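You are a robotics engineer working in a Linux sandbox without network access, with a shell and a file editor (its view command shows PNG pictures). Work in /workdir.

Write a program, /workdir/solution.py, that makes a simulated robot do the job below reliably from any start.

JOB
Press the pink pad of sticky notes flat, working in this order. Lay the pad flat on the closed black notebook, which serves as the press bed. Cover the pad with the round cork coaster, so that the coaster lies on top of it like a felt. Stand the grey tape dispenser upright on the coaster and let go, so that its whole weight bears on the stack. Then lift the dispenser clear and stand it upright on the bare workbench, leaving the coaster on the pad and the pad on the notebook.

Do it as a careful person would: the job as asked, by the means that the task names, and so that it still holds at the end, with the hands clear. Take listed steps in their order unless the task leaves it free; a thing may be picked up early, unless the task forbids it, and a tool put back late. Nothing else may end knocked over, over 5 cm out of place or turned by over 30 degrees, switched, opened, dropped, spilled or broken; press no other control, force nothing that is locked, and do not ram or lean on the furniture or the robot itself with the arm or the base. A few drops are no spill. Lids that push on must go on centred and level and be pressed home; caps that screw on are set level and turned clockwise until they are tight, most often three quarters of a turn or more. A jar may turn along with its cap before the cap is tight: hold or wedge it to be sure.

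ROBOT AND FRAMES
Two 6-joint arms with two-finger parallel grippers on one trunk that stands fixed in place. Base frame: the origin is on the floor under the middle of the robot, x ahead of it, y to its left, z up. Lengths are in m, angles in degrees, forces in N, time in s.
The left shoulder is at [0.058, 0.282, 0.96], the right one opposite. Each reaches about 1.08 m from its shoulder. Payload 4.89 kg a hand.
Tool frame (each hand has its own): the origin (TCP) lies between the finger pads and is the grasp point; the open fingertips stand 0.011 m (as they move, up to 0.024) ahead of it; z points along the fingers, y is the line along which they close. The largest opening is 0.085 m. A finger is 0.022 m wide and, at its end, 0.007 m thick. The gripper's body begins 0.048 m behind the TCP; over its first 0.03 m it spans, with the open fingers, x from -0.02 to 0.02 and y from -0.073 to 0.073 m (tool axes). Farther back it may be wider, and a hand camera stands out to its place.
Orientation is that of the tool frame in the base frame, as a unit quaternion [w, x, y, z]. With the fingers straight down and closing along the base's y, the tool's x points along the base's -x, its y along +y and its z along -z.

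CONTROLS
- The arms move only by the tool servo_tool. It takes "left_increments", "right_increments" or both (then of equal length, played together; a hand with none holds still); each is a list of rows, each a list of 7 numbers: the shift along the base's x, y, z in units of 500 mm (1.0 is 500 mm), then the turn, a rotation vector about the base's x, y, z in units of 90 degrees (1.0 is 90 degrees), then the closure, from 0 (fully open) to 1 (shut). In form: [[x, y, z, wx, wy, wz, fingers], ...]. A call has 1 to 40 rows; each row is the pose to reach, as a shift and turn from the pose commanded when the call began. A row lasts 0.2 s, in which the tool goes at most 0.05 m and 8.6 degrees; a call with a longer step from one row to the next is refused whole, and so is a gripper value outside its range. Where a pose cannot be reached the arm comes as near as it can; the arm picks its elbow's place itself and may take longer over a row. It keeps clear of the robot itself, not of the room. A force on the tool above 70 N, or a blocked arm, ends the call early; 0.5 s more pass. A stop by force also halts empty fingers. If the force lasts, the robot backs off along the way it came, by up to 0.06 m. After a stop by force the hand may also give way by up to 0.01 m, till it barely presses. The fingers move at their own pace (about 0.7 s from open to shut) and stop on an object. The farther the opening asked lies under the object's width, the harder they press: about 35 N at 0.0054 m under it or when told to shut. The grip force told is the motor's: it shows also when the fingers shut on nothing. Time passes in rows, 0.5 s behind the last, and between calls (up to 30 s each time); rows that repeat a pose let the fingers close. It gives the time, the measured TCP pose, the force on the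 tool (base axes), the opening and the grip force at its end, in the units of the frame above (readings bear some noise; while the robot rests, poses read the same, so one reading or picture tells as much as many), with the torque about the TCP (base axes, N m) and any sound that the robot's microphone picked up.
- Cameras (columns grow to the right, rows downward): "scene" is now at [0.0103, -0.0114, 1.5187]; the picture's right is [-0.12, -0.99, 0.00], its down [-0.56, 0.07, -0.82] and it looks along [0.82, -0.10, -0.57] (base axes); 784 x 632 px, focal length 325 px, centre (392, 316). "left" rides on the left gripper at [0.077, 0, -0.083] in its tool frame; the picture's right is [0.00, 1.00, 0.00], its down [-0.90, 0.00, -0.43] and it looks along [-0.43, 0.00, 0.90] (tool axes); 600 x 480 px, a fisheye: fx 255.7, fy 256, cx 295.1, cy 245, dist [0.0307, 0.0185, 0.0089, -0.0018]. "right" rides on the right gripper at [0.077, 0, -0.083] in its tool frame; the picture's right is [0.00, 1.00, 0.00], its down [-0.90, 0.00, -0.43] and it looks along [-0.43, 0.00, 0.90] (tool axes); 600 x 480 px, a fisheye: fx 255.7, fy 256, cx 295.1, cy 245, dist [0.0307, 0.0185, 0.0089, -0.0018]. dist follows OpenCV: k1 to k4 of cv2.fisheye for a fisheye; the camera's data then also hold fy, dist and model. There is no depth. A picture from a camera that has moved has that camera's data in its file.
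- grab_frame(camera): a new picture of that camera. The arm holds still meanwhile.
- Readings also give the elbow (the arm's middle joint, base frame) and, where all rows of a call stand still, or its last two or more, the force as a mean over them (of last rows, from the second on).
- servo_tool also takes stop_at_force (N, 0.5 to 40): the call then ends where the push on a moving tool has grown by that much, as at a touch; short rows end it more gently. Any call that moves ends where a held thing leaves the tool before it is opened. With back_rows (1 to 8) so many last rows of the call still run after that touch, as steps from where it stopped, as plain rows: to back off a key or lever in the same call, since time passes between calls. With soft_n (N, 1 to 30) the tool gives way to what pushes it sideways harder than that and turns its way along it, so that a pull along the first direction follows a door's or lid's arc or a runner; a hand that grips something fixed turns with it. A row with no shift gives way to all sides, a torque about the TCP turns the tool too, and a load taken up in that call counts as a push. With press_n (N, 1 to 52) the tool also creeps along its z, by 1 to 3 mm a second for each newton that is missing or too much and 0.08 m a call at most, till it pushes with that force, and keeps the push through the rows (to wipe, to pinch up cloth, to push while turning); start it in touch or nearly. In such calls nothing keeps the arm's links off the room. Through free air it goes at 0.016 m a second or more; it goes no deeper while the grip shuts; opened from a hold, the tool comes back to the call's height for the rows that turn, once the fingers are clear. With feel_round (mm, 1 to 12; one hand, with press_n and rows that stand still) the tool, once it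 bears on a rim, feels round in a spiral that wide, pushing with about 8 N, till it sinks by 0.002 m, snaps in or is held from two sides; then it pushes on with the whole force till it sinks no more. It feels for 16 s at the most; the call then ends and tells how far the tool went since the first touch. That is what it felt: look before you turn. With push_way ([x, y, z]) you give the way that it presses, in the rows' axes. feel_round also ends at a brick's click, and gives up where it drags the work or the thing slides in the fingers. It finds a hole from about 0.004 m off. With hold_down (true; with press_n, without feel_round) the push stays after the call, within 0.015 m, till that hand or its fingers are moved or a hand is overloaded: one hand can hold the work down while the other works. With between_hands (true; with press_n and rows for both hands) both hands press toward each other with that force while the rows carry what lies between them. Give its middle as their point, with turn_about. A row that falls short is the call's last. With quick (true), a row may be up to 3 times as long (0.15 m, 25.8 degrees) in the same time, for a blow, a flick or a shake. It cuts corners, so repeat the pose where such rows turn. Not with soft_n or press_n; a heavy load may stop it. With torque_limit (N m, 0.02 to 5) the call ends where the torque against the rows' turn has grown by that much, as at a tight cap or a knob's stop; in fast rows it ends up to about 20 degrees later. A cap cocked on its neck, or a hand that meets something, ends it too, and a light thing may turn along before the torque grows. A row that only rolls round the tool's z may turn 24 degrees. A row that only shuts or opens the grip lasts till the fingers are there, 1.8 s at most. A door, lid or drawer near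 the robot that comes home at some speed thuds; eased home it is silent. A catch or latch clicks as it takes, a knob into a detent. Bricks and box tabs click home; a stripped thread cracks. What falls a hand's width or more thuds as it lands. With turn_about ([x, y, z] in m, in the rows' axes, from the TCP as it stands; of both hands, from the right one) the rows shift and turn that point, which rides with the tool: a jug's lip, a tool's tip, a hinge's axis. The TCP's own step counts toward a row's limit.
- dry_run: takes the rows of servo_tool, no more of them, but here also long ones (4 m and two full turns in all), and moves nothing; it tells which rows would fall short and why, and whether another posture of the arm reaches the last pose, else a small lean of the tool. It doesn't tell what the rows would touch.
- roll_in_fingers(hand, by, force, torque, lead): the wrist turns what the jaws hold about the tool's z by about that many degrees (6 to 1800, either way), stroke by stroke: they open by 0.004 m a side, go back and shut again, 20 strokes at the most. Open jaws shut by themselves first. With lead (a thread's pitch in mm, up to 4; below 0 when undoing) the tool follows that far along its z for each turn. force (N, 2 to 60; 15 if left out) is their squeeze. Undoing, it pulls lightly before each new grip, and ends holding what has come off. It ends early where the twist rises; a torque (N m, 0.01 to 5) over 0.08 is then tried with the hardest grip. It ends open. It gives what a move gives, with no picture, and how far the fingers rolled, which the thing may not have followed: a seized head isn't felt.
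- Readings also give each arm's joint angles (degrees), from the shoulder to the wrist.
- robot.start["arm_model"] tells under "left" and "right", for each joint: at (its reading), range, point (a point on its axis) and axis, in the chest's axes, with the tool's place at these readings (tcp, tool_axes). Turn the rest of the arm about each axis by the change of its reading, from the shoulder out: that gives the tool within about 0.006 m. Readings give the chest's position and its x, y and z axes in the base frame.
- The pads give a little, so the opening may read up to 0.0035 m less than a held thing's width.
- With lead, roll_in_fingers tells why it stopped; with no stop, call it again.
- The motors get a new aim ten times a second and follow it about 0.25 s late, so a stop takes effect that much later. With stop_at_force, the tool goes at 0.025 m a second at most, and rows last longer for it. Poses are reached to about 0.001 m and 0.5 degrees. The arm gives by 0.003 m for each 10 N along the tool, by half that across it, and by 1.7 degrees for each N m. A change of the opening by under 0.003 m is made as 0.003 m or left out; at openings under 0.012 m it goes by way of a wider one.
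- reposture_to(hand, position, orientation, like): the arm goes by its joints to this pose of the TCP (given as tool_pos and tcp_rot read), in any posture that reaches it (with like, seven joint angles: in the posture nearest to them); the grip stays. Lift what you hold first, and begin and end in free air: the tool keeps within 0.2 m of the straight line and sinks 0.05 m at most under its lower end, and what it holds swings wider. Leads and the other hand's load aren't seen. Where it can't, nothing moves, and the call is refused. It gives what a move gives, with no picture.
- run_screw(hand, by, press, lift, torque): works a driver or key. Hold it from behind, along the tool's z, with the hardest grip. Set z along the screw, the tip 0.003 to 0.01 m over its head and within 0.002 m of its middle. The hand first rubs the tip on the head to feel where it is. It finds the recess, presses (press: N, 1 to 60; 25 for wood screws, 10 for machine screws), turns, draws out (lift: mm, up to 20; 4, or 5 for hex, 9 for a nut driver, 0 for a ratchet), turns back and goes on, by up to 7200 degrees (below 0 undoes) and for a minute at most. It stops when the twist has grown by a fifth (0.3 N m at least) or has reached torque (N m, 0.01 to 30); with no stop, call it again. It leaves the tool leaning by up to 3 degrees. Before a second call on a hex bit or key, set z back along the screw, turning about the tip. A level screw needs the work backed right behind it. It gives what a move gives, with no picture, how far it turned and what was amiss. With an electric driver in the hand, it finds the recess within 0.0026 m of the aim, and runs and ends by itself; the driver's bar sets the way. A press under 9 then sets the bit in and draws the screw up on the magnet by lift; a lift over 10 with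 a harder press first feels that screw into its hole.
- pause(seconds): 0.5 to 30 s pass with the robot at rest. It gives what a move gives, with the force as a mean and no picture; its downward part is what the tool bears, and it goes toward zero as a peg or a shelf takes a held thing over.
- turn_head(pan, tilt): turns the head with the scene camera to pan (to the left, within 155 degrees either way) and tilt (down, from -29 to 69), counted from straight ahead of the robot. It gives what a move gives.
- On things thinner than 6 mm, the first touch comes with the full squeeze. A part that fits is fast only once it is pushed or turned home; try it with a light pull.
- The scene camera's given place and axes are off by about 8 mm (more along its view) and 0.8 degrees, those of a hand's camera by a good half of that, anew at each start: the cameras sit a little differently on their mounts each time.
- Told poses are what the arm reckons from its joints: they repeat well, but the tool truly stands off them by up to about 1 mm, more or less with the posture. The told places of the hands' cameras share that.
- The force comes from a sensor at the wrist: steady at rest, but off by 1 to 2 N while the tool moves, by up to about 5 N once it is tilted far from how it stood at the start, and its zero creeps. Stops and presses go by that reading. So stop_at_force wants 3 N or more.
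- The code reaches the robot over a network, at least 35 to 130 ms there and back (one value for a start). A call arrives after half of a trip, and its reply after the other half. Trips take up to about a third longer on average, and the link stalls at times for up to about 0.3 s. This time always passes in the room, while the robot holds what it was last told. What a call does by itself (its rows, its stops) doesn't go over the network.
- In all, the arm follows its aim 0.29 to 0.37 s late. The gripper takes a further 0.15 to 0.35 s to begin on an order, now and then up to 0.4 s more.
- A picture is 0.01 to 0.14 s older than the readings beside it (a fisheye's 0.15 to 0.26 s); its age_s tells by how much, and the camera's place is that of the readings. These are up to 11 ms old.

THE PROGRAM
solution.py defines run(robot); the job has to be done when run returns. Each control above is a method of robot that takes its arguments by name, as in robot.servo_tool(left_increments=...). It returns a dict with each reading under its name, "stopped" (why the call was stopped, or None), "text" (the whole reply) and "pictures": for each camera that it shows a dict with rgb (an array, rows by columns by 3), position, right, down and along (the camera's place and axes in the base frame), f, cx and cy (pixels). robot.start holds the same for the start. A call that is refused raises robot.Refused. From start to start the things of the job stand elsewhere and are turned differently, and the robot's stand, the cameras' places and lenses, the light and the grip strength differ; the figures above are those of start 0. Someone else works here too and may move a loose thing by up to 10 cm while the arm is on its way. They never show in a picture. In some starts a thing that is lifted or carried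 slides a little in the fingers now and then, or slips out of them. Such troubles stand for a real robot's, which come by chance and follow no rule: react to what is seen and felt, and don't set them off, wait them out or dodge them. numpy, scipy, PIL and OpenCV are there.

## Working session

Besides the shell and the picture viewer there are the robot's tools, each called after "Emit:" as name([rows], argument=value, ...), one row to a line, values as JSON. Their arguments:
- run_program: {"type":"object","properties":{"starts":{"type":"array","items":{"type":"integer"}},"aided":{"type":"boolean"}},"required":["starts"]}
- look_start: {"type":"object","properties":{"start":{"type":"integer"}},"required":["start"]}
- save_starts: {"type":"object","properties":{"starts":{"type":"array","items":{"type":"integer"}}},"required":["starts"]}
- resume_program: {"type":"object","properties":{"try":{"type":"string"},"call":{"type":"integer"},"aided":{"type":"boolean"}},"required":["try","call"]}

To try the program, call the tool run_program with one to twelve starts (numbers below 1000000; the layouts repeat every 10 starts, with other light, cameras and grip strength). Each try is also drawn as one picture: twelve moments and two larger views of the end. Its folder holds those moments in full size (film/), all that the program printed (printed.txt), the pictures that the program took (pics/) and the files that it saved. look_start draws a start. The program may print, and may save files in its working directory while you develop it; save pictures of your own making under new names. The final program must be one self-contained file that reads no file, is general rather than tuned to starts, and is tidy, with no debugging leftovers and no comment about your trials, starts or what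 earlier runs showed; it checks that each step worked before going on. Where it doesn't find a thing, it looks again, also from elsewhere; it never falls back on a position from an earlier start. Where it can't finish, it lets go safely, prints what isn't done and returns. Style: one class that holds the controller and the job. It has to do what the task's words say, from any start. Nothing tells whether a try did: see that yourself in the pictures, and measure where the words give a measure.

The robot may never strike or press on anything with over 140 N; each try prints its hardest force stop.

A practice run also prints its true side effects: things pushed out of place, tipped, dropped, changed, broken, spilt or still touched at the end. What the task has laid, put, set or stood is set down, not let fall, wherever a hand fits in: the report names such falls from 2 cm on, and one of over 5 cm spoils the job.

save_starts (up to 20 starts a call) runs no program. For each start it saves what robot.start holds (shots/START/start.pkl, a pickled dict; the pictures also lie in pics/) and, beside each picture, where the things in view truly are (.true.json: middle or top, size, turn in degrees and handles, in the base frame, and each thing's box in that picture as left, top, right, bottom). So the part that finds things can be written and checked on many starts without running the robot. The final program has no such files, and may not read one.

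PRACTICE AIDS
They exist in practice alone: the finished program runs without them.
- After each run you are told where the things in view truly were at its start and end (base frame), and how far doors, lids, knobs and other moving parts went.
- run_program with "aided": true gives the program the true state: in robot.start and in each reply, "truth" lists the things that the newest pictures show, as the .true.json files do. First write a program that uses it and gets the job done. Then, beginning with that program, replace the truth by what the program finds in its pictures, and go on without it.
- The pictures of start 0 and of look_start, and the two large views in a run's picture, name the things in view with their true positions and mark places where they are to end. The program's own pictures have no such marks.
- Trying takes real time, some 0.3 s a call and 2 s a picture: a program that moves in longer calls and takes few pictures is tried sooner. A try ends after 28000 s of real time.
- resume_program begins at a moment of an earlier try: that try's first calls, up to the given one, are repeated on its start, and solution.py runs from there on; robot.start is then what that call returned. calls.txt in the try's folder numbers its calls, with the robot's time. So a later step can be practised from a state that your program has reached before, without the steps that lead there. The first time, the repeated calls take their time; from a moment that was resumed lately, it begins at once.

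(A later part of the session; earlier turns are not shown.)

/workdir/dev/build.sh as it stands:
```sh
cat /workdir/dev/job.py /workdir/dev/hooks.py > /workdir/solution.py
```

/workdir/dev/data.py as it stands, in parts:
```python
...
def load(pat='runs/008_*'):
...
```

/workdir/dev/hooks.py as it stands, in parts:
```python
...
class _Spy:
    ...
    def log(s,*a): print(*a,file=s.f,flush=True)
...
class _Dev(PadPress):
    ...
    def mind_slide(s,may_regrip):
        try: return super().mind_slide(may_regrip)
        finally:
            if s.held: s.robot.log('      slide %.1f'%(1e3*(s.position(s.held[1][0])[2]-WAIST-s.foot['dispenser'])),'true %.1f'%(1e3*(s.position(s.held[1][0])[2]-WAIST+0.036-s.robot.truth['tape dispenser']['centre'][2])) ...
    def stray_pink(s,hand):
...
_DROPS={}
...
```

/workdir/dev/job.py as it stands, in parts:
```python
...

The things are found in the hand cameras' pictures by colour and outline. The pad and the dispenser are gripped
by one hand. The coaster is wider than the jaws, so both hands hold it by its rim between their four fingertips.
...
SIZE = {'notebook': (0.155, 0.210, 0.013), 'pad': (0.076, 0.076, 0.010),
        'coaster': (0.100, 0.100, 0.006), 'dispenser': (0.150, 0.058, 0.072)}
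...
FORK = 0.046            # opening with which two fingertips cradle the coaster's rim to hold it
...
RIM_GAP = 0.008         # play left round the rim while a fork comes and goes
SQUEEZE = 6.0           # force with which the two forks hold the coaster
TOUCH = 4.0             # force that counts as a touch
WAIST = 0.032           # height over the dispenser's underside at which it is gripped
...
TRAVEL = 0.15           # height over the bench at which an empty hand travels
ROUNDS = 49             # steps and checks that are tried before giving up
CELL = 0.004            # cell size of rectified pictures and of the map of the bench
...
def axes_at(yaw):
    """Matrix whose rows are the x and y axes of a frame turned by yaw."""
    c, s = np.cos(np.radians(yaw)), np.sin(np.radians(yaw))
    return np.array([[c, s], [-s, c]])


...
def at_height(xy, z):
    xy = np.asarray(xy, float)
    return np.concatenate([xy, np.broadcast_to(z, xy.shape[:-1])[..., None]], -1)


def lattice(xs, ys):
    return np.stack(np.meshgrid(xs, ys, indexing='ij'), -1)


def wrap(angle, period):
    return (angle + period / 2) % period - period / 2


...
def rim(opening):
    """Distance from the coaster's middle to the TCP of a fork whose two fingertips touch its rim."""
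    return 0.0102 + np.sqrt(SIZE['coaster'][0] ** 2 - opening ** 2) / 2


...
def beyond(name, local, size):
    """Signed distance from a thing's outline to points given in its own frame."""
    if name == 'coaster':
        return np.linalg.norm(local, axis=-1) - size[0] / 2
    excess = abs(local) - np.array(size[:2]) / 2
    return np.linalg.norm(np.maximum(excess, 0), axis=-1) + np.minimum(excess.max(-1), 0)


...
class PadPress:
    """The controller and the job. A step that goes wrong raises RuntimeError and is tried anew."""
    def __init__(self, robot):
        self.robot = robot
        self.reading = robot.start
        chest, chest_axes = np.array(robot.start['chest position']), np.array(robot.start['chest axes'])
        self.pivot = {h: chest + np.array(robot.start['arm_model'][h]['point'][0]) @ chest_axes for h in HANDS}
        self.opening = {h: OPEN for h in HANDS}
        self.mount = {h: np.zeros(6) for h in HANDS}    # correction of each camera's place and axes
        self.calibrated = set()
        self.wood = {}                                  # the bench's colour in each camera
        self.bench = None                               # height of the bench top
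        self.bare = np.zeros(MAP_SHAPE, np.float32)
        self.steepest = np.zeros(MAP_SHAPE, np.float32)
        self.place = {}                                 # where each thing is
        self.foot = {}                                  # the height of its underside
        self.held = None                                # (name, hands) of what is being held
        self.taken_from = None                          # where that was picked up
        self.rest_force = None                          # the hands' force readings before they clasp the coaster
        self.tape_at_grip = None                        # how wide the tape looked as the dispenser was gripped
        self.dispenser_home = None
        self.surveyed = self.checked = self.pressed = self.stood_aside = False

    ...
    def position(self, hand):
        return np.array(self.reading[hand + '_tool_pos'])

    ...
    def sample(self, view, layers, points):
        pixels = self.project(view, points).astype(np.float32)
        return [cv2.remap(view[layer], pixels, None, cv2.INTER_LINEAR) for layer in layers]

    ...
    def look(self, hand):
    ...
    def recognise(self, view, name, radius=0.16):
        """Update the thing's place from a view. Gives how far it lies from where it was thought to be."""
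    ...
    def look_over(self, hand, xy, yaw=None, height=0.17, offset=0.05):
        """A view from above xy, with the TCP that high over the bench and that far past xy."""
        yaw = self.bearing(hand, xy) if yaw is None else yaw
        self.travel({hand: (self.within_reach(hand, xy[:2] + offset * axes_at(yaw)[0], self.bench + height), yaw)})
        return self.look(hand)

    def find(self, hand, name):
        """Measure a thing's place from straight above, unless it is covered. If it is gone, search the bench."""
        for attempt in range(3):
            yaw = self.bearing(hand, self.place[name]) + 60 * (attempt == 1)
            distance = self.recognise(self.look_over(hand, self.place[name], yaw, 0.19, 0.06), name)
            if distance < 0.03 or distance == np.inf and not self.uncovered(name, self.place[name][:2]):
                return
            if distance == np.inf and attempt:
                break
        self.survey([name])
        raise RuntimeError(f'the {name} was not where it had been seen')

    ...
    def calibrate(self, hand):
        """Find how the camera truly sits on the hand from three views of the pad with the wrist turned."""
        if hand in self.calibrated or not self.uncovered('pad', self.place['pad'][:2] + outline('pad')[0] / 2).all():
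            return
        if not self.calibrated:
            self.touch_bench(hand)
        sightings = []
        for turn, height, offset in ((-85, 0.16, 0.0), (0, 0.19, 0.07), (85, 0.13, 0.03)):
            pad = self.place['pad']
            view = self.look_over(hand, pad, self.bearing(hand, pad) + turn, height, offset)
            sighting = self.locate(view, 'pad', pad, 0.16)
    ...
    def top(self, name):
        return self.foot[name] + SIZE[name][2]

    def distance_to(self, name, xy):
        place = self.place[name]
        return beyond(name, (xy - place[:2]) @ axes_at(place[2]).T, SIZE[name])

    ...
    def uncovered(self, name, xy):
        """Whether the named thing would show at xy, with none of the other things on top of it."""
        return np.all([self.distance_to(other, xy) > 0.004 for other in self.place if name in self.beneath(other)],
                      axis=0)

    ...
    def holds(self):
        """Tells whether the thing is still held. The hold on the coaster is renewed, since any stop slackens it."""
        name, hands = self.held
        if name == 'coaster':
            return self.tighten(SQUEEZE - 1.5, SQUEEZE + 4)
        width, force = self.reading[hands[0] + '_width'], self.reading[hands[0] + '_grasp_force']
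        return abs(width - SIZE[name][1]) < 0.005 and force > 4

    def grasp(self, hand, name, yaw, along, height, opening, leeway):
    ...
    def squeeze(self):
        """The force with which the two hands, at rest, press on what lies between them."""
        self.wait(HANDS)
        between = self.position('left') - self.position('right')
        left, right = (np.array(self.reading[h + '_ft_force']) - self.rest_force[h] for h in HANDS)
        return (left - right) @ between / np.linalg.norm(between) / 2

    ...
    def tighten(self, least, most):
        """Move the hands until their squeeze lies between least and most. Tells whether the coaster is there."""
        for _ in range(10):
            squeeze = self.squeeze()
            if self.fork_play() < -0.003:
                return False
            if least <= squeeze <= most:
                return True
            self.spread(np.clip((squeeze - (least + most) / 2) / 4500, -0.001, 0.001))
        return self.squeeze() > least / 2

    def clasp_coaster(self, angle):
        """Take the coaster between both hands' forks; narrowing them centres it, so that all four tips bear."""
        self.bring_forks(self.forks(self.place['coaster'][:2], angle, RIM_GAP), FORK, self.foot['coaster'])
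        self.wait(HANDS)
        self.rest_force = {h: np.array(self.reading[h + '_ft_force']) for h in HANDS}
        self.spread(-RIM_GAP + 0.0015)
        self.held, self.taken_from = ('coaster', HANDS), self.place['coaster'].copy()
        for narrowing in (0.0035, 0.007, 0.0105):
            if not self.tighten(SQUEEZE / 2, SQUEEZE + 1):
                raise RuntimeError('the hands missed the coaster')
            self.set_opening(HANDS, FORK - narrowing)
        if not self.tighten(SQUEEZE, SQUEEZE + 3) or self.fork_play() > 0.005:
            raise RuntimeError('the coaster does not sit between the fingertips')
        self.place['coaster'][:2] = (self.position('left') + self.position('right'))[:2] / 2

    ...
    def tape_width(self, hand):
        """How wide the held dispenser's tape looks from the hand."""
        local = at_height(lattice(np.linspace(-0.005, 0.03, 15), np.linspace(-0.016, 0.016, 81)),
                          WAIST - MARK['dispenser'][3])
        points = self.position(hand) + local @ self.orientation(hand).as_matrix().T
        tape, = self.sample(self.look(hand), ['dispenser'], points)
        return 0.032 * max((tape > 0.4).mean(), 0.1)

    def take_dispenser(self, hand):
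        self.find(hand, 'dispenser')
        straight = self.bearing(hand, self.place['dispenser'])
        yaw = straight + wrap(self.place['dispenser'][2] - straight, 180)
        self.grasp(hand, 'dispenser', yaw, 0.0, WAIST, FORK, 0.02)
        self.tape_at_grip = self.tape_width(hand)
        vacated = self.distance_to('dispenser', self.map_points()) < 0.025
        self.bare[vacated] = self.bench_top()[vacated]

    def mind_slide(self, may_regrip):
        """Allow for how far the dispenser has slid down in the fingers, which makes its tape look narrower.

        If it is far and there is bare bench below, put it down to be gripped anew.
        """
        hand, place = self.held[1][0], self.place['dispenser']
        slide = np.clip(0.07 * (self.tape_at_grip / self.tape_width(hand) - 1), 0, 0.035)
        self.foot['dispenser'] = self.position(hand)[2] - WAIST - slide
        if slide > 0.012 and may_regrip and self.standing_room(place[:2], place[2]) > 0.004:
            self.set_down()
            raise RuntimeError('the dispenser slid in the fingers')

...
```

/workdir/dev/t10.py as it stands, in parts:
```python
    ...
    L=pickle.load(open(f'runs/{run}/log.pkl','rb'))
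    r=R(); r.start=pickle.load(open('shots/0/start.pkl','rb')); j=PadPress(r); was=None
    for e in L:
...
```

```bash
cd /workdir; for r in 024_start15 024_start1; do echo == $r; awk '/DROP dispenser/{c=1} c' runs/$r/log.txt | awk '/>> grasp/{g++; n=0} g>=1&&g<=3&&n<12{print; n++}' | grep -E 'see|TRUTH tape|!! grasp|TOUCH|g[1-3][0-9]\.|>> grasp' | cut -c1-150; done
```

```text
== 024_start15
>> grasp left dispenser 6.381955850976382 0.0 0.032 0.046 0.02
      see dispenser [ 0.741 -0.07   8.052] foot 0.772 score 0.90 n 63 err -8.0 10.6 3.1
227 382s servo l20 [0.7413, -0.07, 0.8249] F[-0.5, -0.4, -0.2] w0.0851 g0.1  stopped in row 17 (left hand): TOUCH; th
!! grasp RuntimeError('a finger met something beside the dispenser')
>> grasp left dispenser 6.938040721240625 0.0 0.032 0.046 0.02
      see dispenser [ 0.741 -0.07   8.121] foot 0.772 score 0.91 n 65 err -7.8 10.8 3.1
241 412s servo l20 [0.7416, -0.0707, 0.8228] F[-0.2, -0.7, -0.7] w0.0851 g0.6  stopped in row 18 (left hand): TOUCH; th
      TRUTH tape dispenser [0.747, -0.066, 0.815] 5.0 tilt 15
!! grasp RuntimeError('the jaws missed the dispenser')
>> grasp left dispenser 5.311971169056633 0.0 0.032 0.046 0.02
      see dispenser [ 0.737 -0.065  4.976] foot 0.772 score 0.88 n 52 err -16.0 4.1 1.0
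259 451s servo l4 [0.7377, -0.0653, 0.8049] F[0.5, -1.4, 2.0] w0.0627 g27.0 T[-0.1, -0.04, -0.03] 
      TRUTH tape dispenser [0.754, -0.063, 0.812] 2.0 tilt 13
261 454s servo l6 [0.7374, -0.0645, 0.838] F[0.2, 0.1, -7.5] w0.0584 g27.2 T[-0.01, 0.11, 0.01] 
== 024_start1
>> grasp left dispenser -39.20273152485005 0.0 0.032 0.046 0.02
      see dispenser [  0.738   0.139 136.693] foot 0.772 score 0.95 n 62 err -3.1 9.4 0.7
262 416s servo l20 [0.7377, 0.1395, 0.8026] F[-0.7, -0.1, 0.9] w0.0853 g0.0  stopped in row 20 (left hand): TOUCH; th
264 419s servo l4 [0.7376, 0.1391, 0.8144] F[-0.4, -0.2, 2.2] w0.0636 g26.9 T[-0.02, 0.04, -0.05] 
      TRUTH tape dispenser [0.745, 0.135, 0.812] -42.0 tilt 17
>> grasp left dispenser -36.992047998489795 0.0 0.032 0.046 0.02
      see dispenser [7.58000e-01 1.35000e-01 1.42381e+02] foot 0.759 score 0.84 n 47 err 12.6 0.2 4.4
277 439s servo l20 [0.758, 0.1348, 0.8117] F[0.5, -0.4, -0.2] w0.0853 g0.2  stopped in row 17 (left hand): TOUCH; th
!! grasp RuntimeError('a finger met something beside the dispenser')
>> grasp left dispenser -36.788641716786685 0.0 0.032 0.046 0.02
      see dispenser [7.58000e-01 1.36000e-01 1.42882e+02] foot 0.759 score 0.85 n 46 err 12.8 -0.4 3.9
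289 458s servo l20 [0.757, 0.1356, 0.8089] F[0.5, 0.2, 0.0] w0.0853 g0.0  stopped in row 18 (left hand): TOUCH; th
291 461s servo l4 [0.7566, 0.1353, 0.8207] F[0.2, -1.5, 2.0] w0.0628 g26.5 T[0.01, 0.0, -0.02] 
      TRUTH tape dispenser [0.749, 0.142, 0.81] -37.0 tilt 15
```

```bash
cd /workdir; python3 - <<'E'
s=open('dev/job.py').read()
def rep(a,b):
    global s
    assert s.count(a)==1,(s.count(a),a)
    s=s.replace(a,b)
rep("SQUEEZE = 6.0 ","SQUEEZE = 8.0 ")
rep("ROUNDS = 49 ","ROUNDS = 61 ")
rep("self.tighten(SQUEEZE / 2, SQUEEZE + 1)","self.tighten(SQUEEZE - 5, SQUEEZE - 1)")
rep("return self.squeeze() > least / 2","return self.squeeze() > min(least, TOUCH) / 2")
rep("        return abs(width - SIZE[name][1]) < 0.005 and force > 4\n","        return -0.005 < width - SIZE[name][1] < (0.012 if name == 'dispenser' else 0.005) and force > 4\n")
rep("        self.tape_at_grip = None                        # how wide the tape looked as the dispenser was gripped\n",
    "        self.grip_height = None                         # how far over its underside the dispenser was gripped\n"
    "        self.tape_at_grip = None                        # how wide its tape looked then\n")
rep('''WAIST, FORK, 0.02)
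        self.tape_at_grip = self.tape_width(hand)
''','''WAIST, FORK, 0.026)
        self.grip_height, self.tape_at_grip = self.position(hand)[2] - self.foot['dispenser'], self.tape_width(hand)
''')
rep("self.position(hand)[2] - WAIST - slide","self.position(hand)[2] - self.grip_height - slide")
open('dev/job.py','w').write(s)
h=open('dev/hooks.py').read()
h=h.replace("[2]-WAIST-s.foot","[2]-s.grip_height-s.foot").replace("[2]-WAIST+0.036","[2]-s.grip_height+0.036")
open('dev/hooks.py','w').write(h)
E
cat > dev/drops.py <<'E'

import os,random
random.seed(os.urandom(8))
_DROPS.update(coaster=[random.uniform(0.04,0.135)],dispenser=[random.uniform(0.04,0.125)])
E
awk 'length>120' dev/job.py; cat dev/job.py dev/hooks.py dev/drops.py > solution.py
```

```text
(no output)
```

Emit:
run_program(starts=[0,11,13,15,18,19], aided=true)

```text
start 0: the program ran to its end; ended at 598 s after 375 calls; force stops 0; side effects: none; picture: runs/025_start0/film.png
truly, at the start (base frame, m): sticky notes middle [0.831, -0.413, 0.765], turned 109.0 degrees; notebook middle [0.727, -0.048, 0.766], turned 11.0 degrees; coaster middle [0.679, 0.202, 0.763], turned 73.0 degrees; tape dispenser middle [0.8, 0.433, 0.796], turned -67.0 degrees; plywood workbench top [0.97, -0.1, 0.76], turned 180.0 degrees
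truly, at the end (base frame, m): sticky notes middle [0.732, -0.051, 0.778], turned 100.0 degrees; notebook middle [0.727, -0.048, 0.766], turned 11.0 degrees; coaster middle [0.734, -0.055, 0.786], turned 85.0 degrees; tape dispenser middle [0.802, 0.433, 0.796], turned -61.0 degrees; plywood workbench top [0.97, -0.1, 0.76], turned 180.0 degrees; teal memory stick middle [0.914, -0.06, 0.764], turned -108.0 degrees; orange memory stick middle [0.922, -0.023, 0.764], turned -76.0 degrees; remote power key middle [0.957, -0.127, 0.771], slid to -0.0 (shut 0.0, open 0.002); remote colour key middle [0.945, -0.157, 0.771], slid to -0.0 (shut 0.0, open 0.002); light strip remote middle [0.94, -0.155, 0.765], turned 180.0 degrees; mobile phone middle [0.965, 0.087, 0.764], turned -156.0 degrees; remote dim key middle [0.932, -0.188, 0.771], slid to -0.0 (shut 0.0, open 0.002); rechargeable battery middle [0.956, -0.251, 0.771], turned -176.0 degrees; rechargeable battery middle [0.963, -0.268, 0.771], turned -177.0 degrees; wireless charging pad middle [1.072, -0.1, 0.764], turned 180.0 degrees; sponge middle [1.1, 0.055, 0.776]
truly, parts that move: copier power key slides from 0 (shut) to 2 (open) mm: -0 at the start, -0 to -0 on the way, -0 at the end; copier copy key slides from 0 (shut) to 2 (open) mm: -0 at the start, -0 to -0 on the way, -0 at the end; remote dim key slides from 0 (shut) to 2 (open) mm: -0 at the start, -0 to -0 on the way, -0 at the end; remote colour key slides from 0 (shut) to 2 (open) mm: -0 at the start, -0 to -0 on the way, -0 at the end; remote power key slides from 0 (shut) to 2 (open) mm: -0 at the start, -0 to -0 on the way, -0 at the end
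While trying to cover the pad with the coaster: test drop.
While trying to stand the dispenser on the coaster: test drop.
The pad has been pressed.

start 11: the program ran to its end; ended at 747 s after 497 calls; force stops 0; side effects: none; picture: runs/025_start11/film.png
truly, at the start (base frame, m): sticky notes middle [0.681, -0.277, 0.765], turned -175.0 degrees; notebook middle [0.743, 0.062, 0.766], turned -105.0 degrees; coaster middle [0.706, 0.255, 0.763], turned 88.0 degrees; tape dispenser middle [0.71, 0.463, 0.796], turned -39.0 degrees; plywood workbench top [0.97, -0.05, 0.76], turned 180.0 degrees; teal memory stick middle [0.914, -0.01, 0.764], turned -108.0 degrees
truly, at the end (base frame, m): sticky notes middle [0.741, 0.034, 0.778], turned 174.0 degrees; notebook middle [0.743, 0.062, 0.766], turned -105.0 degrees; coaster middle [0.742, 0.034, 0.786], turned 66.0 degrees; tape dispenser middle [0.709, 0.462, 0.796], turned -42.0 degrees; plywood workbench top [0.97, -0.05, 0.76], turned 180.0 degrees; teal memory stick middle [0.914, -0.01, 0.764], turned -108.0 degrees; orange memory stick middle [0.922, 0.027, 0.764], turned -76.0 degrees; remote power key middle [0.957, -0.077, 0.771], slid to -0.0 (shut 0.0, open 0.002); remote colour key middle [0.945, -0.107, 0.771], slid to -0.0 (shut 0.0, open 0.002); light strip remote middle [0.94, -0.105, 0.765], turned 180.0 degrees; mobile phone middle [0.965, 0.137, 0.764], turned -156.0 degrees; remote dim key middle [0.932, -0.138, 0.771], slid to -0.0 (shut 0.0, open 0.002); rechargeable battery middle [0.956, -0.201, 0.771], turned -176.0 degrees; rechargeable battery middle [0.963, -0.218, 0.771], turned -177.0 degrees; wireless charging pad middle [1.072, -0.05, 0.764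], turned 180.0 degrees; sponge middle [1.1, 0.105, 0.776]
truly, parts that move: copier power key slides from 0 (shut) to 2 (open) mm: -0 at the start, -0 to -0 on the way, -0 at the end; copier copy key slides from 0 (shut) to 2 (open) mm: -0 at the start, -0 to -0 on the way, -0 at the end; remote dim key slides from 0 (shut) to 2 (open) mm: -0 at the start, -0 to -0 on the way, -0 at the end; remote colour key slides from 0 (shut) to 2 (open) mm: -0 at the start, -0 to -0 on the way, -0 at the end; remote power key slides from 0 (shut) to 2 (open) mm: -0 at the start, -0 to -0 on the way, -0 at the end
While trying to cover the pad with the coaster: test drop.
While trying to stand the dispenser on the coaster: test drop.
The pad has been pressed.

start 13: the program ran to its end; ended at 715 s after 466 calls; force stops 0; side effects: none; picture: runs/025_start13/film.png
truly, at the start (base frame, m): sticky notes middle [0.753, -0.415, 0.765], turned 21.0 degrees; notebook middle [0.735, -0.201, 0.766], turned -108.0 degrees; coaster middle [0.801, 0.299, 0.763], turned -36.0 degrees; tape dispenser middle [0.66, 0.327, 0.796], turned -70.0 degrees; plywood workbench top [0.97, -0.1, 0.76], turned 180.0 degrees; rechargeable battery middle [0.957, -0.297, 0.771], turned -12.0 degrees; rechargeable battery middle [0.956, -0.251, 0.771], turned -176.0 degrees; remote dim key middle [0.932, -0.188, 0.771], slid to -0.0 (shut 0.0, open 0.002); rechargeable battery middle [0.964, -0.326, 0.771], turned -167.0 degrees; rechargeable battery middle [0.963, -0.268, 0.771], turned -177.0 degrees; battery tray middle [0.96, -0.29, 0.767], turned 180.0 degrees; remote colour key middle [0.945, -0.157, 0.771], slid to -0.0 (shut 0.0, open 0.002); light strip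 remote middle [0.94, -0.155, 0.765], turned 180.0 degrees; spare drive middle [0.959, -0.443, 0.763], turned 22.0 degrees; remote power key middle [0.957, -0.127, 0.771], slid to -0.0 (shut 0.0, open 0.002); teal memory stick middle [0.914, -0.06, 0.764], turned -108.0 degrees
truly, at the end (base frame, m): sticky notes middle [0.711, -0.199, 0.778], turned -13.0 degrees; notebook middle [0.735, -0.201, 0.766], turned -108.0 degrees; coaster middle [0.709, -0.18, 0.786], turned -28.0 degrees; tape dispenser middle [0.702, 0.327, 0.796], turned -63.0 degrees; plywood workbench top [0.97, -0.1, 0.76], turned 180.0 degrees; remote dim key middle [0.932, -0.188, 0.771], slid to -0.0 (shut 0.0, open 0.002); remote colour key middle [0.945, -0.157, 0.771], slid to -0.0 (shut 0.0, open 0.002); light strip remote middle [0.94, -0.155, 0.765], turned 180.0 degrees; remote power key middle [0.957, -0.127, 0.771], slid to -0.0 (shut 0.0, open 0.002); rechargeable battery middle [0.956, -0.251, 0.771], turned -176.0 degrees; teal memory stick middle [0.914, -0.06, 0.764], turned -108.0 degrees; rechargeable battery middle [0.963, -0.268, 0.771], turned -177.0 degrees; rechargeable battery middle [0.957, -0.297, 0.771], turned -12.0 degrees; battery tray middle [0.96, -0.29, 0.767], turned 180.0 degrees; orange memory stick middle [0.922, -0.023, 0.764], turned -76.0 degrees; rechargeable battery middle [0.964, -0.326, 0.771], turned -167.0 degrees
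truly, parts that move: remote dim key slides from 0 (shut) to 2 (open) mm: -0 at the start, -0 to -0 on the way, -0 at the end; remote colour key slides from 0 (shut) to 2 (open) mm: -0 at the start, -0 to -0 on the way, -0 at the end; remote power key slides from 0 (shut) to 2 (open) mm: -0 at the start, -0 to -0 on the way, -0 at the end; copier power key slides from 0 (shut) to 2 (open) mm: -0 at the start, -0 to -0 on the way, -0 at the end; copier copy key slides from 0 (shut) to 2 (open) mm: -0 at the start, -0 to -0 on the way, -0 at the end; copier erase key slides from 0 (shut) to 2 (open) mm: -0 at the start, -0 to -0 on the way, -0 at the end; spray bottle trigger turns from 0 (shut) to 20 (open) degrees: -0 at the start, -0 to -0 on the way, -0 at the end
While trying to lay the pad on the notebook: the pad slipped out.
While trying to cover the pad with the coaster: test drop.
While trying to stand the dispenser on the coaster: the dispenser slid in the fingers.
While trying to stand the dispenser on the coaster: test drop.
The pad has been pressed.

start 15: the program ran to its end; ended at 655 s after 414 calls; force stops 0; side effects: none; picture: runs/025_start15/film.png
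truly, at the start (base frame, m): sticky notes middle [0.803, -0.496, 0.765], turned -100.0 degrees; notebook middle [0.743, -0.146, 0.766], turned 50.0 degrees; coaster middle [0.81, 0.151, 0.763], turned -12.0 degrees; tape dispenser middle [0.704, 0.419, 0.796], turned -2.0 degrees; plywood workbench top [0.97, -0.15, 0.76], turned 180.0 degrees; remote dim key middle [0.932, -0.238, 0.771], slid to -0.0 (shut 0.0, open 0.002); light strip remote middle [0.94, -0.205, 0.765], turned 180.0 degrees; remote colour key middle [0.945, -0.207, 0.771], slid to -0.0 (shut 0.0, open 0.002); rechargeable battery middle [0.956, -0.301, 0.771], turned -176.0 degrees; teal memory stick middle [0.914, -0.11, 0.764], turned -108.0 degrees; mobile phone middle [0.965, 0.037, 0.764], turned -156.0 degrees; rechargeable battery middle [0.957, -0.347, 0.771], turned -12.0 degrees; rechargeable battery middle [0.963, -0.318, 0.771], turned -177.0 degrees; battery tray middle [0.96, -0.34, 0.767], turned 180.0 degrees
truly, at the end (base frame, m): sticky notes middle [0.739, -0.144, 0.778], turned -130.0 degrees; notebook middle [0.743, -0.146, 0.766], turned 50.0 degrees; coaster middle [0.739, -0.143, 0.786], turned -10.0 degrees; tape dispenser middle [0.73, 0.42, 0.796], turned 3.0 degrees; plywood workbench top [0.97, -0.15, 0.76], turned 180.0 degrees; teal memory stick middle [0.914, -0.11, 0.764], turned -108.0 degrees; orange memory stick middle [0.922, -0.073, 0.764], turned -76.0 degrees; remote power key middle [0.957, -0.177, 0.771], slid to -0.0 (shut 0.0, open 0.002); remote colour key middle [0.945, -0.207, 0.771], slid to -0.0 (shut 0.0, open 0.002); light strip remote middle [0.94, -0.205, 0.765], turned 180.0 degrees; remote dim key middle [0.932, -0.238, 0.771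], slid to -0.0 (shut 0.0, open 0.002); mobile phone middle [0.965, 0.037, 0.764], turned -156.0 degrees; rechargeable battery middle [0.956, -0.301, 0.771], turned -176.0 degrees; rechargeable battery middle [0.963, -0.318, 0.771], turned -177.0 degrees; rechargeable battery middle [0.957, -0.347, 0.771], turned -12.0 degrees; battery tray middle [0.96, -0.34, 0.767], turned 180.0 degrees
truly, parts that move: remote dim key slides from 0 (shut) to 2 (open) mm: -0 at the start, -0 to -0 on the way, -0 at the end; remote colour key slides from 0 (shut) to 2 (open) mm: -0 at the start, -0 to -0 on the way, -0 at the end; remote power key slides from 0 (shut) to 2 (open) mm: -0 at the start, -0 to -0 on the way, -0 at the end; copier power key slides from 0 (shut) to 2 (open) mm: -0 at the start, -0 to -0 on the way, -0 at the end; copier copy key slides from 0 (shut) to 2 (open) mm: -0 at the start, -0 to -0 on the way, -0 at the end; copier erase key slides from 0 (shut) to 2 (open) mm: -0 at the start, -0 to -0 on the way, -0 at the end; spray bottle trigger turns from 0 (shut) to 20 (open) degrees: -0 at the start, -0 to -0 on the way, -0 at the end
While trying to cover the pad with the coaster: the coaster has been moved.
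While trying to cover the pad with the coaster: test drop.
While trying to stand the dispenser on the coaster: the dispenser slid in the fingers.
While trying to stand the dispenser on the coaster: test drop.
While trying to stand the dispenser on the bare bench: the dispenser slid in the fingers.
The pad has been pressed.

start 18: the program ran to its end; ended at 756 s after 488 calls; force stops 0; side effects: none; picture: runs/025_start18/film.png
truly, at the start (base frame, m): sticky notes middle [0.837, -0.193, 0.765], turned 61.0 degrees; notebook middle [0.758, 0.034, 0.766], turned -84.0 degrees; coaster middle [0.753, 0.209, 0.763], turned 157.0 degrees; tape dispenser middle [0.731, 0.458, 0.796], turned 61.0 degrees; plywood workbench top [0.97, -0.05, 0.76], turned 180.0 degrees
truly, at the end (base frame, m): sticky notes middle [0.757, 0.03, 0.778], turned 96.0 degrees; notebook middle [0.758, 0.034, 0.766], turned -84.0 degrees; coaster middle [0.756, 0.031, 0.786], turned 144.0 degrees; tape dispenser middle [0.733, 0.459, 0.796], turned 59.0 degrees; plywood workbench top [0.97, -0.05, 0.76], turned 180.0 degrees; teal memory stick middle [0.914, -0.01, 0.764], turned -108.0 degrees; orange memory stick middle [0.922, 0.027, 0.764], turned -76.0 degrees; remote power key middle [0.957, -0.077, 0.771], slid to -0.0 (shut 0.0, open 0.002); remote colour key middle [0.945, -0.107, 0.771], slid to -0.0 (shut 0.0, open 0.002); light strip remote middle [0.94, -0.105, 0.765], turned 180.0 degrees; remote dim key middle [0.932, -0.138, 0.771], slid to -0.0 (shut 0.0, open 0.002); mobile phone middle [0.965, 0.137, 0.764], turned -156.0 degrees; rechargeable battery middle [0.956, -0.201, 0.771], turned -176.0 degrees; rechargeable battery middle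 [0.963, -0.218, 0.771], turned -177.0 degrees; wireless charging pad middle [1.072, -0.05, 0.764], turned 180.0 degrees; battery tray middle [0.96, -0.24, 0.767], turned 180.0 degrees
truly, parts that move: copier power key slides from 0 (shut) to 2 (open) mm: -0 at the start, -0 to -0 on the way, -0 at the end; copier copy key slides from 0 (shut) to 2 (open) mm: -0 at the start, -0 to -0 on the way, -0 at the end; remote dim key slides from 0 (shut) to 2 (open) mm: -0 at the start, -0 to -0 on the way, -0 at the end; remote colour key slides from 0 (shut) to 2 (open) mm: -0 at the start, -0 to -0 on the way, -0 at the end; remote power key slides from 0 (shut) to 2 (open) mm: -0 at the start, -0 to -0 on the way, -0 at the end
While trying to cover the pad with the coaster: test drop.
While trying to stand the dispenser on the coaster: test drop.
The pad has been pressed.

start 19: the program ran to its end; ended at 589 s after 356 calls; force stops 0; side effects: none; picture: runs/025_start19/film.png
truly, at the start (base frame, m): sticky notes middle [0.827, -0.256, 0.765], turned -165.0 degrees; notebook middle [0.76, -0.09, 0.766], turned 180.0 degrees; coaster middle [0.817, 0.094, 0.763], turned 98.0 degrees; tape dispenser middle [0.745, 0.272, 0.796], turned -64.0 degrees; plywood workbench top [0.97, -0.15, 0.76], turned 180.0 degrees; remote dim key middle [0.932, -0.238, 0.771], slid to -0.0 (shut 0.0, open 0.002); light strip remote middle [0.94, -0.205, 0.765], turned 180.0 degrees; remote colour key middle [0.945, -0.207, 0.771], slid to -0.0 (shut 0.0, open 0.002); rechargeable battery middle [0.956, -0.301, 0.771], turned -176.0 degrees; rechargeable battery middle [0.957, -0.347, 0.771], turned -12.0 degrees; rechargeable battery middle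 [0.963, -0.318, 0.771], turned -177.0 degrees; battery tray middle [0.96, -0.34, 0.767], turned 180.0 degrees; rechargeable battery middle [0.964, -0.376, 0.771], turned -167.0 degrees; teal memory stick middle [0.914, -0.11, 0.764], turned -108.0 degrees; remote power key middle [0.957, -0.177, 0.771], slid to -0.0 (shut 0.0, open 0.002); orange memory stick middle [0.922, -0.073, 0.764], turned -76.0 degrees
truly, at the end (base frame, m): sticky notes middle [0.762, -0.1, 0.778], turned -179.0 degrees; notebook middle [0.76, -0.09, 0.766], turned -180.0 degrees; coaster middle [0.756, -0.09, 0.786], turned 107.0 degrees; tape dispenser middle [0.746, 0.272, 0.796], turned -64.0 degrees; plywood workbench top [0.97, -0.15, 0.76], turned 180.0 degrees; orange memory stick middle [0.922, -0.073, 0.764], turned -76.0 degrees; teal memory stick middle [0.914, -0.11, 0.764], turned -108.0 degrees; remote power key middle [0.957, -0.177, 0.771], slid to -0.0 (shut 0.0, open 0.002); mobile phone middle [0.965, 0.037, 0.764], turned -156.0 degrees; remote colour key middle [0.945, -0.207, 0.771], slid to -0.0 (shut 0.0, open 0.002); light strip remote middle [0.94, -0.205, 0.765], turned 180.0 degrees; remote dim key middle [0.932, -0.238, 0.771], slid to -0.0 (shut 0.0, open 0.002); rechargeable battery middle [0.956, -0.301, 0.771], turned -176.0 degrees; wireless charging pad middle [1.072, -0.15, 0.764], turned 180.0 degrees; sponge middle [1.1, 0.005, 0.776]; rechargeable battery middle [0.963, -0.318, 0.771], turned -177.0 degrees
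truly, parts that move: remote dim key slides from 0 (shut) to 2 (open) mm: -0 at the start, -0 to -0 on the way, -0 at the end; remote colour key slides from 0 (shut) to 2 (open) mm: -0 at the start, -0 to -0 on the way, -0 at the end; remote power key slides from 0 (shut) to 2 (open) mm: -0 at the start, -0 to -0 on the way, -0 at the end
While trying to cover the pad with the coaster: test drop.
While trying to stand the dispenser on the coaster: the dispenser slid in the fingers.
While trying to stand the dispenser on the coaster: test drop.
While trying to stand the dispenser on the bare bench: the dispenser slid in the fingers.
The pad has been pressed.
```

```bash
cd /workdir; python3 - <<'E'
s=open('dev/job.py').read()
def rep(a,b):
    global s
    assert s.count(a)==1,(s.count(a),a)
    s=s.replace(a,b)
rep('''    def find(self, hand, name):
        """Measure a thing's place from straight above, unless it is covered. If it is gone, search the bench."""
''','''    def fit_covered_pad(self, view):
        """The pad's place that agrees best with the pink that shows round the coaster's rim."""
        xy = self.place['coaster'][:2] + lattice(*[np.linspace(-0.11, 0.11, 111)] * 2)
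        pink, valid = self.sample(view, ('pad', 'valid'), at_height(xy, self.top('pad')))
        evidence = ((pink - 0.5) * valid * (self.distance_to('coaster', xy) > 0.002)).astype(np.float32)
        patch, yaws = lattice(*[np.linspace(-0.056, 0.056, 57)] * 2), np.arange(0, 90, 5)
        squares = [(beyond('pad', patch @ axes_at(yaw).T, SIZE['pad']) < 0).astype(np.float32) for yaw in yaws]
        scores = np.array([cv2.matchTemplate(evidence, square, cv2.TM_CCORR) for square in squares])
        k, i, j = np.unravel_index(scores.argmax(), scores.shape)
        return np.array([*xy[i + len(patch) // 2, j + len(patch) // 2], yaws[k]])

    def find(self, hand, name):
        """Measure a thing's place from straight above, as far as it shows. If it is gone, search the bench."""
''')
rep('''            distance = self.recognise(self.look_over(hand, self.place[name], yaw, 0.19, 0.06), name)
            if distance < 0.03 or distance == np.inf and not self.uncovered(name, self.place[name][:2]):
                return
''','''            view = self.look_over(hand, self.place[name], yaw, 0.19, 0.06)
            distance = self.recognise(view, name)
            hidden = distance == np.inf and not self.uncovered(name, self.place[name][:2])
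            if hidden and name == 'pad':
                self.place[name] = self.fit_covered_pad(view)
            if hidden or distance < 0.03:
                return
''')
open('dev/job.py','w').write(s)
E
cat > dev/t12.py <<'E'
import sys,glob,pickle; sys.path.insert(0,'dev')
from job import *
class R: pass
for f in sorted(sum([glob.glob(f'runs/{p}/log.pkl') for p in sys.argv[1:]],[])):
    L=pickle.load(open(f,'rb')); log=open(f.replace('pkl','txt')).read().split('\n')
    ns=[int(log[i-1].split()[0]) for i,l in enumerate(log) if 'MISS pad' in l and 'pic' in log[i-1]]
    r=R(); r.start=pickle.load(open('shots/0/start.pkl','rb')); j=PadPress(r); out=[]
    for e in L:
        if e['n'] not in ns or 'coaster' not in e['place']: continue
        e['pic']['rgb']=cv2.imdecode(e['pic']['png'],1)
        j.reading=e['reading']; j.mount=e['mount']; j.bench=e['bench']; j.place=e['place']; j.foot=e['foot']; j.held=1; j.wood=e['wood']
        if j.uncovered('pad',j.place['pad'][:2]): continue
        r.grab_frame=lambda camera:{'pictures':{camera:e['pic']}}
        p=j.fit_covered_pad(j.look(e['hand']))
        d=1e3*(p[:2]-j.place['coaster'][:2]); T=e['truth']
        if T: t=1e3*np.subtract(T['sticky notes']['centre'][:2],T['coaster']['centre'][:2]); out.append('%d: %.0f,%.0f true %.0f,%.0f yaw %.0f'%(e['n'],*d,*t,wrap(p[2]-T['sticky notes']['yaw'],90)))
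        else: out.append('%d: %.0f,%.0f (old %.0f,%.0f)'%(e['n'],*d,*(1e3*(j.place['pad'][:2]-j.place['coaster'][:2]))))
    print(f.split('/')[1],' | '.join(out))
E
python3 dev/t12.py '025*' '024*' '020*'
```

```text
020_start138 224: 0,0 (old -1,-0) | 250: 0,0 (old -1,-0) | 319: 0,0 (old -0,-1)
020_start241 224: 0,0 (old -1,-1) | 251: 0,0 (old -1,-1) | 316: 0,-2 (old -1,-1)
020_start242 138: 0,0 (old -0,-2) | 217: 0,-2 (old -0,-2)
020_start243 136: -2,2 (old -1,1) | 218: -2,2 (old -1,-0)
020_start244 180: -2,0 (old -1,1) | 209: -2,0 (old -1,0) | 280: 0,0 (old -0,0)
020_start245 144: -2,0 (old -1,0) | 231: -2,0 (old -1,1)
020_start246 180: 0,0 (old -0,-0) | 207: 0,0 (old -0,-1) | 271: 0,0 (old -0,-0)
020_start247 142: 0,0 (old -1,-1) | 209: 0,0 (old 0,-1)
020_start248 112: -2,-12 (old -2,-11) | 182: -2,-12 (old -3,-11)
020_start249 175: -2,2 (old -1,1) | 248: -4,-4 (old -2,-3) | 279: -4,-6 (old -2,-4) | 308: -2,-6 (old -1,-4)
020_start250 143: -2,0 (old -0,1) | 227: -2,-2 (old -1,0)
024_start1 222: 2,0 true 3,-1 yaw -1 | 369: 2,2 true 0,1 yaw 2
024_start135 214: 2,0 true 1,-2 yaw -3 | 295: 0,12 true -2,10 yaw 2 | 341: 4,0 true 4,-2 yaw -2 | 366: 4,0 true 4,-2 yaw -2
024_start15 176: 0,0 true 0,-1 yaw 0 | 291: -4,12 true -4,11 yaw -1 | 343: 0,-6 true 0,-5 yaw 0 | 432: -2,-6 true 0,-5 yaw 0
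024_start5 210: 0,0 true 0,0 yaw -14 | 292: 0,8 true -1,6 yaw 0 | 379: -2,8 true -1,6 yaw 0
025_start0 219: -2,4 true -2,2 yaw -1 | 290: -2,8 true -2,5 yaw 0 | 373: -2,6 true -2,4 yaw 0
025_start11 283: 0,-2 true 0,-2 yaw -1 | 420: -2,0 true -2,0 yaw 1 | 495: -2,0 true -1,0 yaw 1
025_start13 236: -2,-2 true -2,-1 yaw -3 | 261: -2,0 true -2,-1 yaw 2 | 334: -12,-4 true -11,-4 yaw -2 | 382: 0,-20 true 1,-18 yaw -2 | 464: 2,-20 true 2,-19 yaw -2
025_start15 228: 0,0 true 0,0 yaw 0 | 253: -2,0 true 0,0 yaw 0 | 327: 0,0 true 0,-1 yaw 0 | 412: -2,0 true 0,-1 yaw 0
025_start18 196: 0,0 true 1,-1 yaw 27 | 414: 0,0 true 1,-1 yaw -41 | 486: 0,0 true 1,-1 yaw 4
025_start19 200: 2,-2 true 1,-1 yaw 1 | 225: 2,-2 true 1,-1 yaw 1 | 286: 8,-10 true 7,-9 yaw -1 | 354: 8,-12 true 6,-10 yaw -1
```

```bash
cd /workdir; awk 'length>120' dev/job.py; python3 -m pyflakes dev/job.py 2>&1 | head; diff <(cat dev/job_v4.py) dev/job.py | grep '^>' | cut -c3- | head -150; grep -n -i -E 'truth|pickle|open\(|debug|trial|test' dev/job.py
```

```text
python3.13: No module named pyflakes
SQUEEZE = 8.0           # force with which the two forks hold the coaster
ROUNDS = 61             # steps and checks that are tried before giving up
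        self.grip_height = None                         # how far over its underside the dispenser was gripped
        self.tape_at_grip = None                        # how wide its tape looked then
    def confirm(self, hand, name, tolerance):
        if around > max(here + 0.2, 0.5) or here < 0.3:
    def fit_covered_pad(self, view):
        """The pad's place that agrees best with the pink that shows round the coaster's rim."""
        xy = self.place['coaster'][:2] + lattice(*[np.linspace(-0.11, 0.11, 111)] * 2)
        pink, valid = self.sample(view, ('pad', 'valid'), at_height(xy, self.top('pad')))
        evidence = ((pink - 0.5) * valid * (self.distance_to('coaster', xy) > 0.002)).astype(np.float32)
        patch, yaws = lattice(*[np.linspace(-0.056, 0.056, 57)] * 2), np.arange(0, 90, 5)
        squares = [(beyond('pad', patch @ axes_at(yaw).T, SIZE['pad']) < 0).astype(np.float32) for yaw in yaws]
        scores = np.array([cv2.matchTemplate(evidence, square, cv2.TM_CCORR) for square in squares])
        k, i, j = np.unravel_index(scores.argmax(), scores.shape)
        return np.array([*xy[i + len(patch) // 2, j + len(patch) // 2], yaws[k]])

        """Measure a thing's place from straight above, as far as it shows. If it is gone, search the bench."""
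            view = self.look_over(hand, self.place[name], yaw, 0.19, 0.06)
            distance = self.recognise(view, name)
            hidden = distance == np.inf and not self.uncovered(name, self.place[name][:2])
            if hidden and name == 'pad':
                self.place[name] = self.fit_covered_pad(view)
            if hidden or distance < 0.03:
        if hand in self.calibrated or not self.uncovered('pad', self.place['pad'][:2] + outline('pad')[0] / 2).all():
        return max([self.top(other) for other in self.beneath(name) if self.distance_to(other, xy[:2]) < -0.005],
        return -0.005 < width - SIZE[name][1] < (0.012 if name == 'dispenser' else 0.005) and force > 4
        coaster = self.place['coaster'][:2]
        if self.distance_to('pad', coaster) < 0.045 or apart(coaster, self.press_spot()) < 0.1:
            self.clear_coaster()
    def push_coaster(self, hand, yaw, ahead, track):
        """Slide the coaster ahead by its rim, with the fingertips passing just over the points of track."""
        self.bring_forks({hand: (track[0, :2], yaw)}, PUSHER, track[0, 2])
        blocked = self.play({hand: [(point - track[0], Rotation.identity()) for point in track[1:]]},
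                            stop_at_force=2 * TOUCH)
                    track = np.linspace(track[0], track[merit.argmax()], 2 * merit.argmax() + 3)
                    best_merit, best_push = merit.max(), (hand, yaw, ahead, at_height(track, level))
        """The push that slides a leaning coaster up till it tips onto its prop; None if the dispenser is in the way.

        The fingertips climb with the rim, so as to pass over the edges that the coaster leans on.
        """
        centre, middle, frame = self.place['coaster'][:2], self.place[prop][:2], axes_at(self.place[prop][2])
        core = np.array(SIZE[prop][:2]) / 2 - 0.02
        goal = middle + np.clip((centre - middle) @ frame.T, -core, core) @ frame
        ahead = (goal - centre) / apart(goal, centre)
        track = np.linspace(centre - RIM_GAP * ahead, goal, 20) - rim(PUSHER) * ahead
        if self.hand_margin(hand, self.room_for('coaster', foot=self.top(prop)), track, yaw, PUSHER).min() < 0:
            return None
        level = self.bench
        for other in self.beneath('coaster'):
            gap = self.distance_to(other, fingers(track, yaw, PUSHER)).min(-1)
            level = np.maximum(level, self.top(other) - 0.33 * np.maximum(gap - 0.005, 0))
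        return hand, yaw, ahead, at_height(track, level)
        return self.squeeze() > min(least, TOUCH) / 2
            if not self.tighten(SQUEEZE - 5, SQUEEZE - 1):
        for hand in HANDS:
            self.calibrate(hand)
            if not push and not prop and margin > -0.004:
    def clear_coaster(self):
        """Lay the coaster on the bare bench, out of the pad's way."""
        angle = self.take_coaster()
        shifts = lattice(*[np.arange(-0.3, 0.301, 0.015)] * 2).reshape(-1, 2)
        xy, room = self.place['coaster'][:2] + shifts, self.room_for('coaster', foot=self.bench)
        angles, margin = self.hold_margin(room, xy)
        margin = np.minimum(margin, room(xy) - SIZE['coaster'][0] / 2)
        best = (np.minimum(margin, 0.012) - 0.03 * np.linalg.norm(shifts, axis=1)).argmax()
        if margin[best] < 0:
            raise RuntimeError('there is no bare spot for the coaster')
        self.carry(xy[best], angles[best] - angle)
        self.set_down()

    def stray_pink(self, hand):
        """The area of the pad that shows well outside the place where the pad was measured."""
        xy = self.place['pad'][:2] + lattice(*[np.arange(-0.11, 0.11, CELL)] * 2)
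        pink, valid = self.sample(self.look(hand), ('pad', 'valid'), at_height(xy, self.top('pad')))
        stray = (pink * valid > 0.7) & (abs(self.distance_to('pad', xy) - 0.042) < 0.028)
        return cv2.medianBlur(stray.astype(np.uint8), 3).sum() * CELL ** 2

        pad = self.place['pad'][:2]
        if max(self.stray_pink(hand) for hand in HANDS) > 3e-4:
            raise RuntimeError('the pad has been moved')
        self.grasp(hand, 'dispenser', yaw, 0.0, WAIST, FORK, 0.026)
        self.grip_height, self.tape_at_grip = self.position(hand)[2] - self.foot['dispenser'], self.tape_width(hand)
        self.foot['dispenser'] = self.position(hand)[2] - self.grip_height - slide
        return (self.distance_to('notebook', pad) < -SIZE['pad'][0] / 2
                and (apart(pad, self.press_spot()) < 0.035 or self.pad_is_covered()))
        except (RuntimeError, ValueError, self.robot.Refused) as trouble:
```

```bash
cd /workdir; python3 - <<'E'
s=open('dev/job.py').read()
def rep(a,b):
    global s
    assert s.count(a)==1,(s.count(a),a)
    s=s.replace(a,b)
rep('''        stray = (pink * valid > 0.7) & (abs(self.distance_to('pad', xy) - 0.042) < 0.028)
''','''        outside = self.distance_to('pad', xy)
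        stray = (pink * valid > 0.7) & (outside > 0.014) & (outside < 0.07)
''')
rep('''        return -0.005 < width - SIZE[name][1] < (0.012 if name == 'dispenser' else 0.005) and force > 4
''','''        askew = 0.012 if name == 'dispenser' else 0.005     # how much wider it may be in a slanting grip
        return -0.005 < width - SIZE[name][1] < askew and force > 4
''')
rep('''        """Find how the camera truly sits on the hand from three views of the pad with the wrist turned."""
''','''        """Find how the camera truly sits on the hand from three views of the open pad with the wrist turned."""
''')
open('dev/job.py','w').write(s)
E
cp dev/job.py dev/job_v5.py; cp dev/job.py solution.py; python3 -c "import ast;ast.parse(open('solution.py').read())"; awk 'length>120' solution.py; wc -l solution.py
```

```text
1104 solution.py
```

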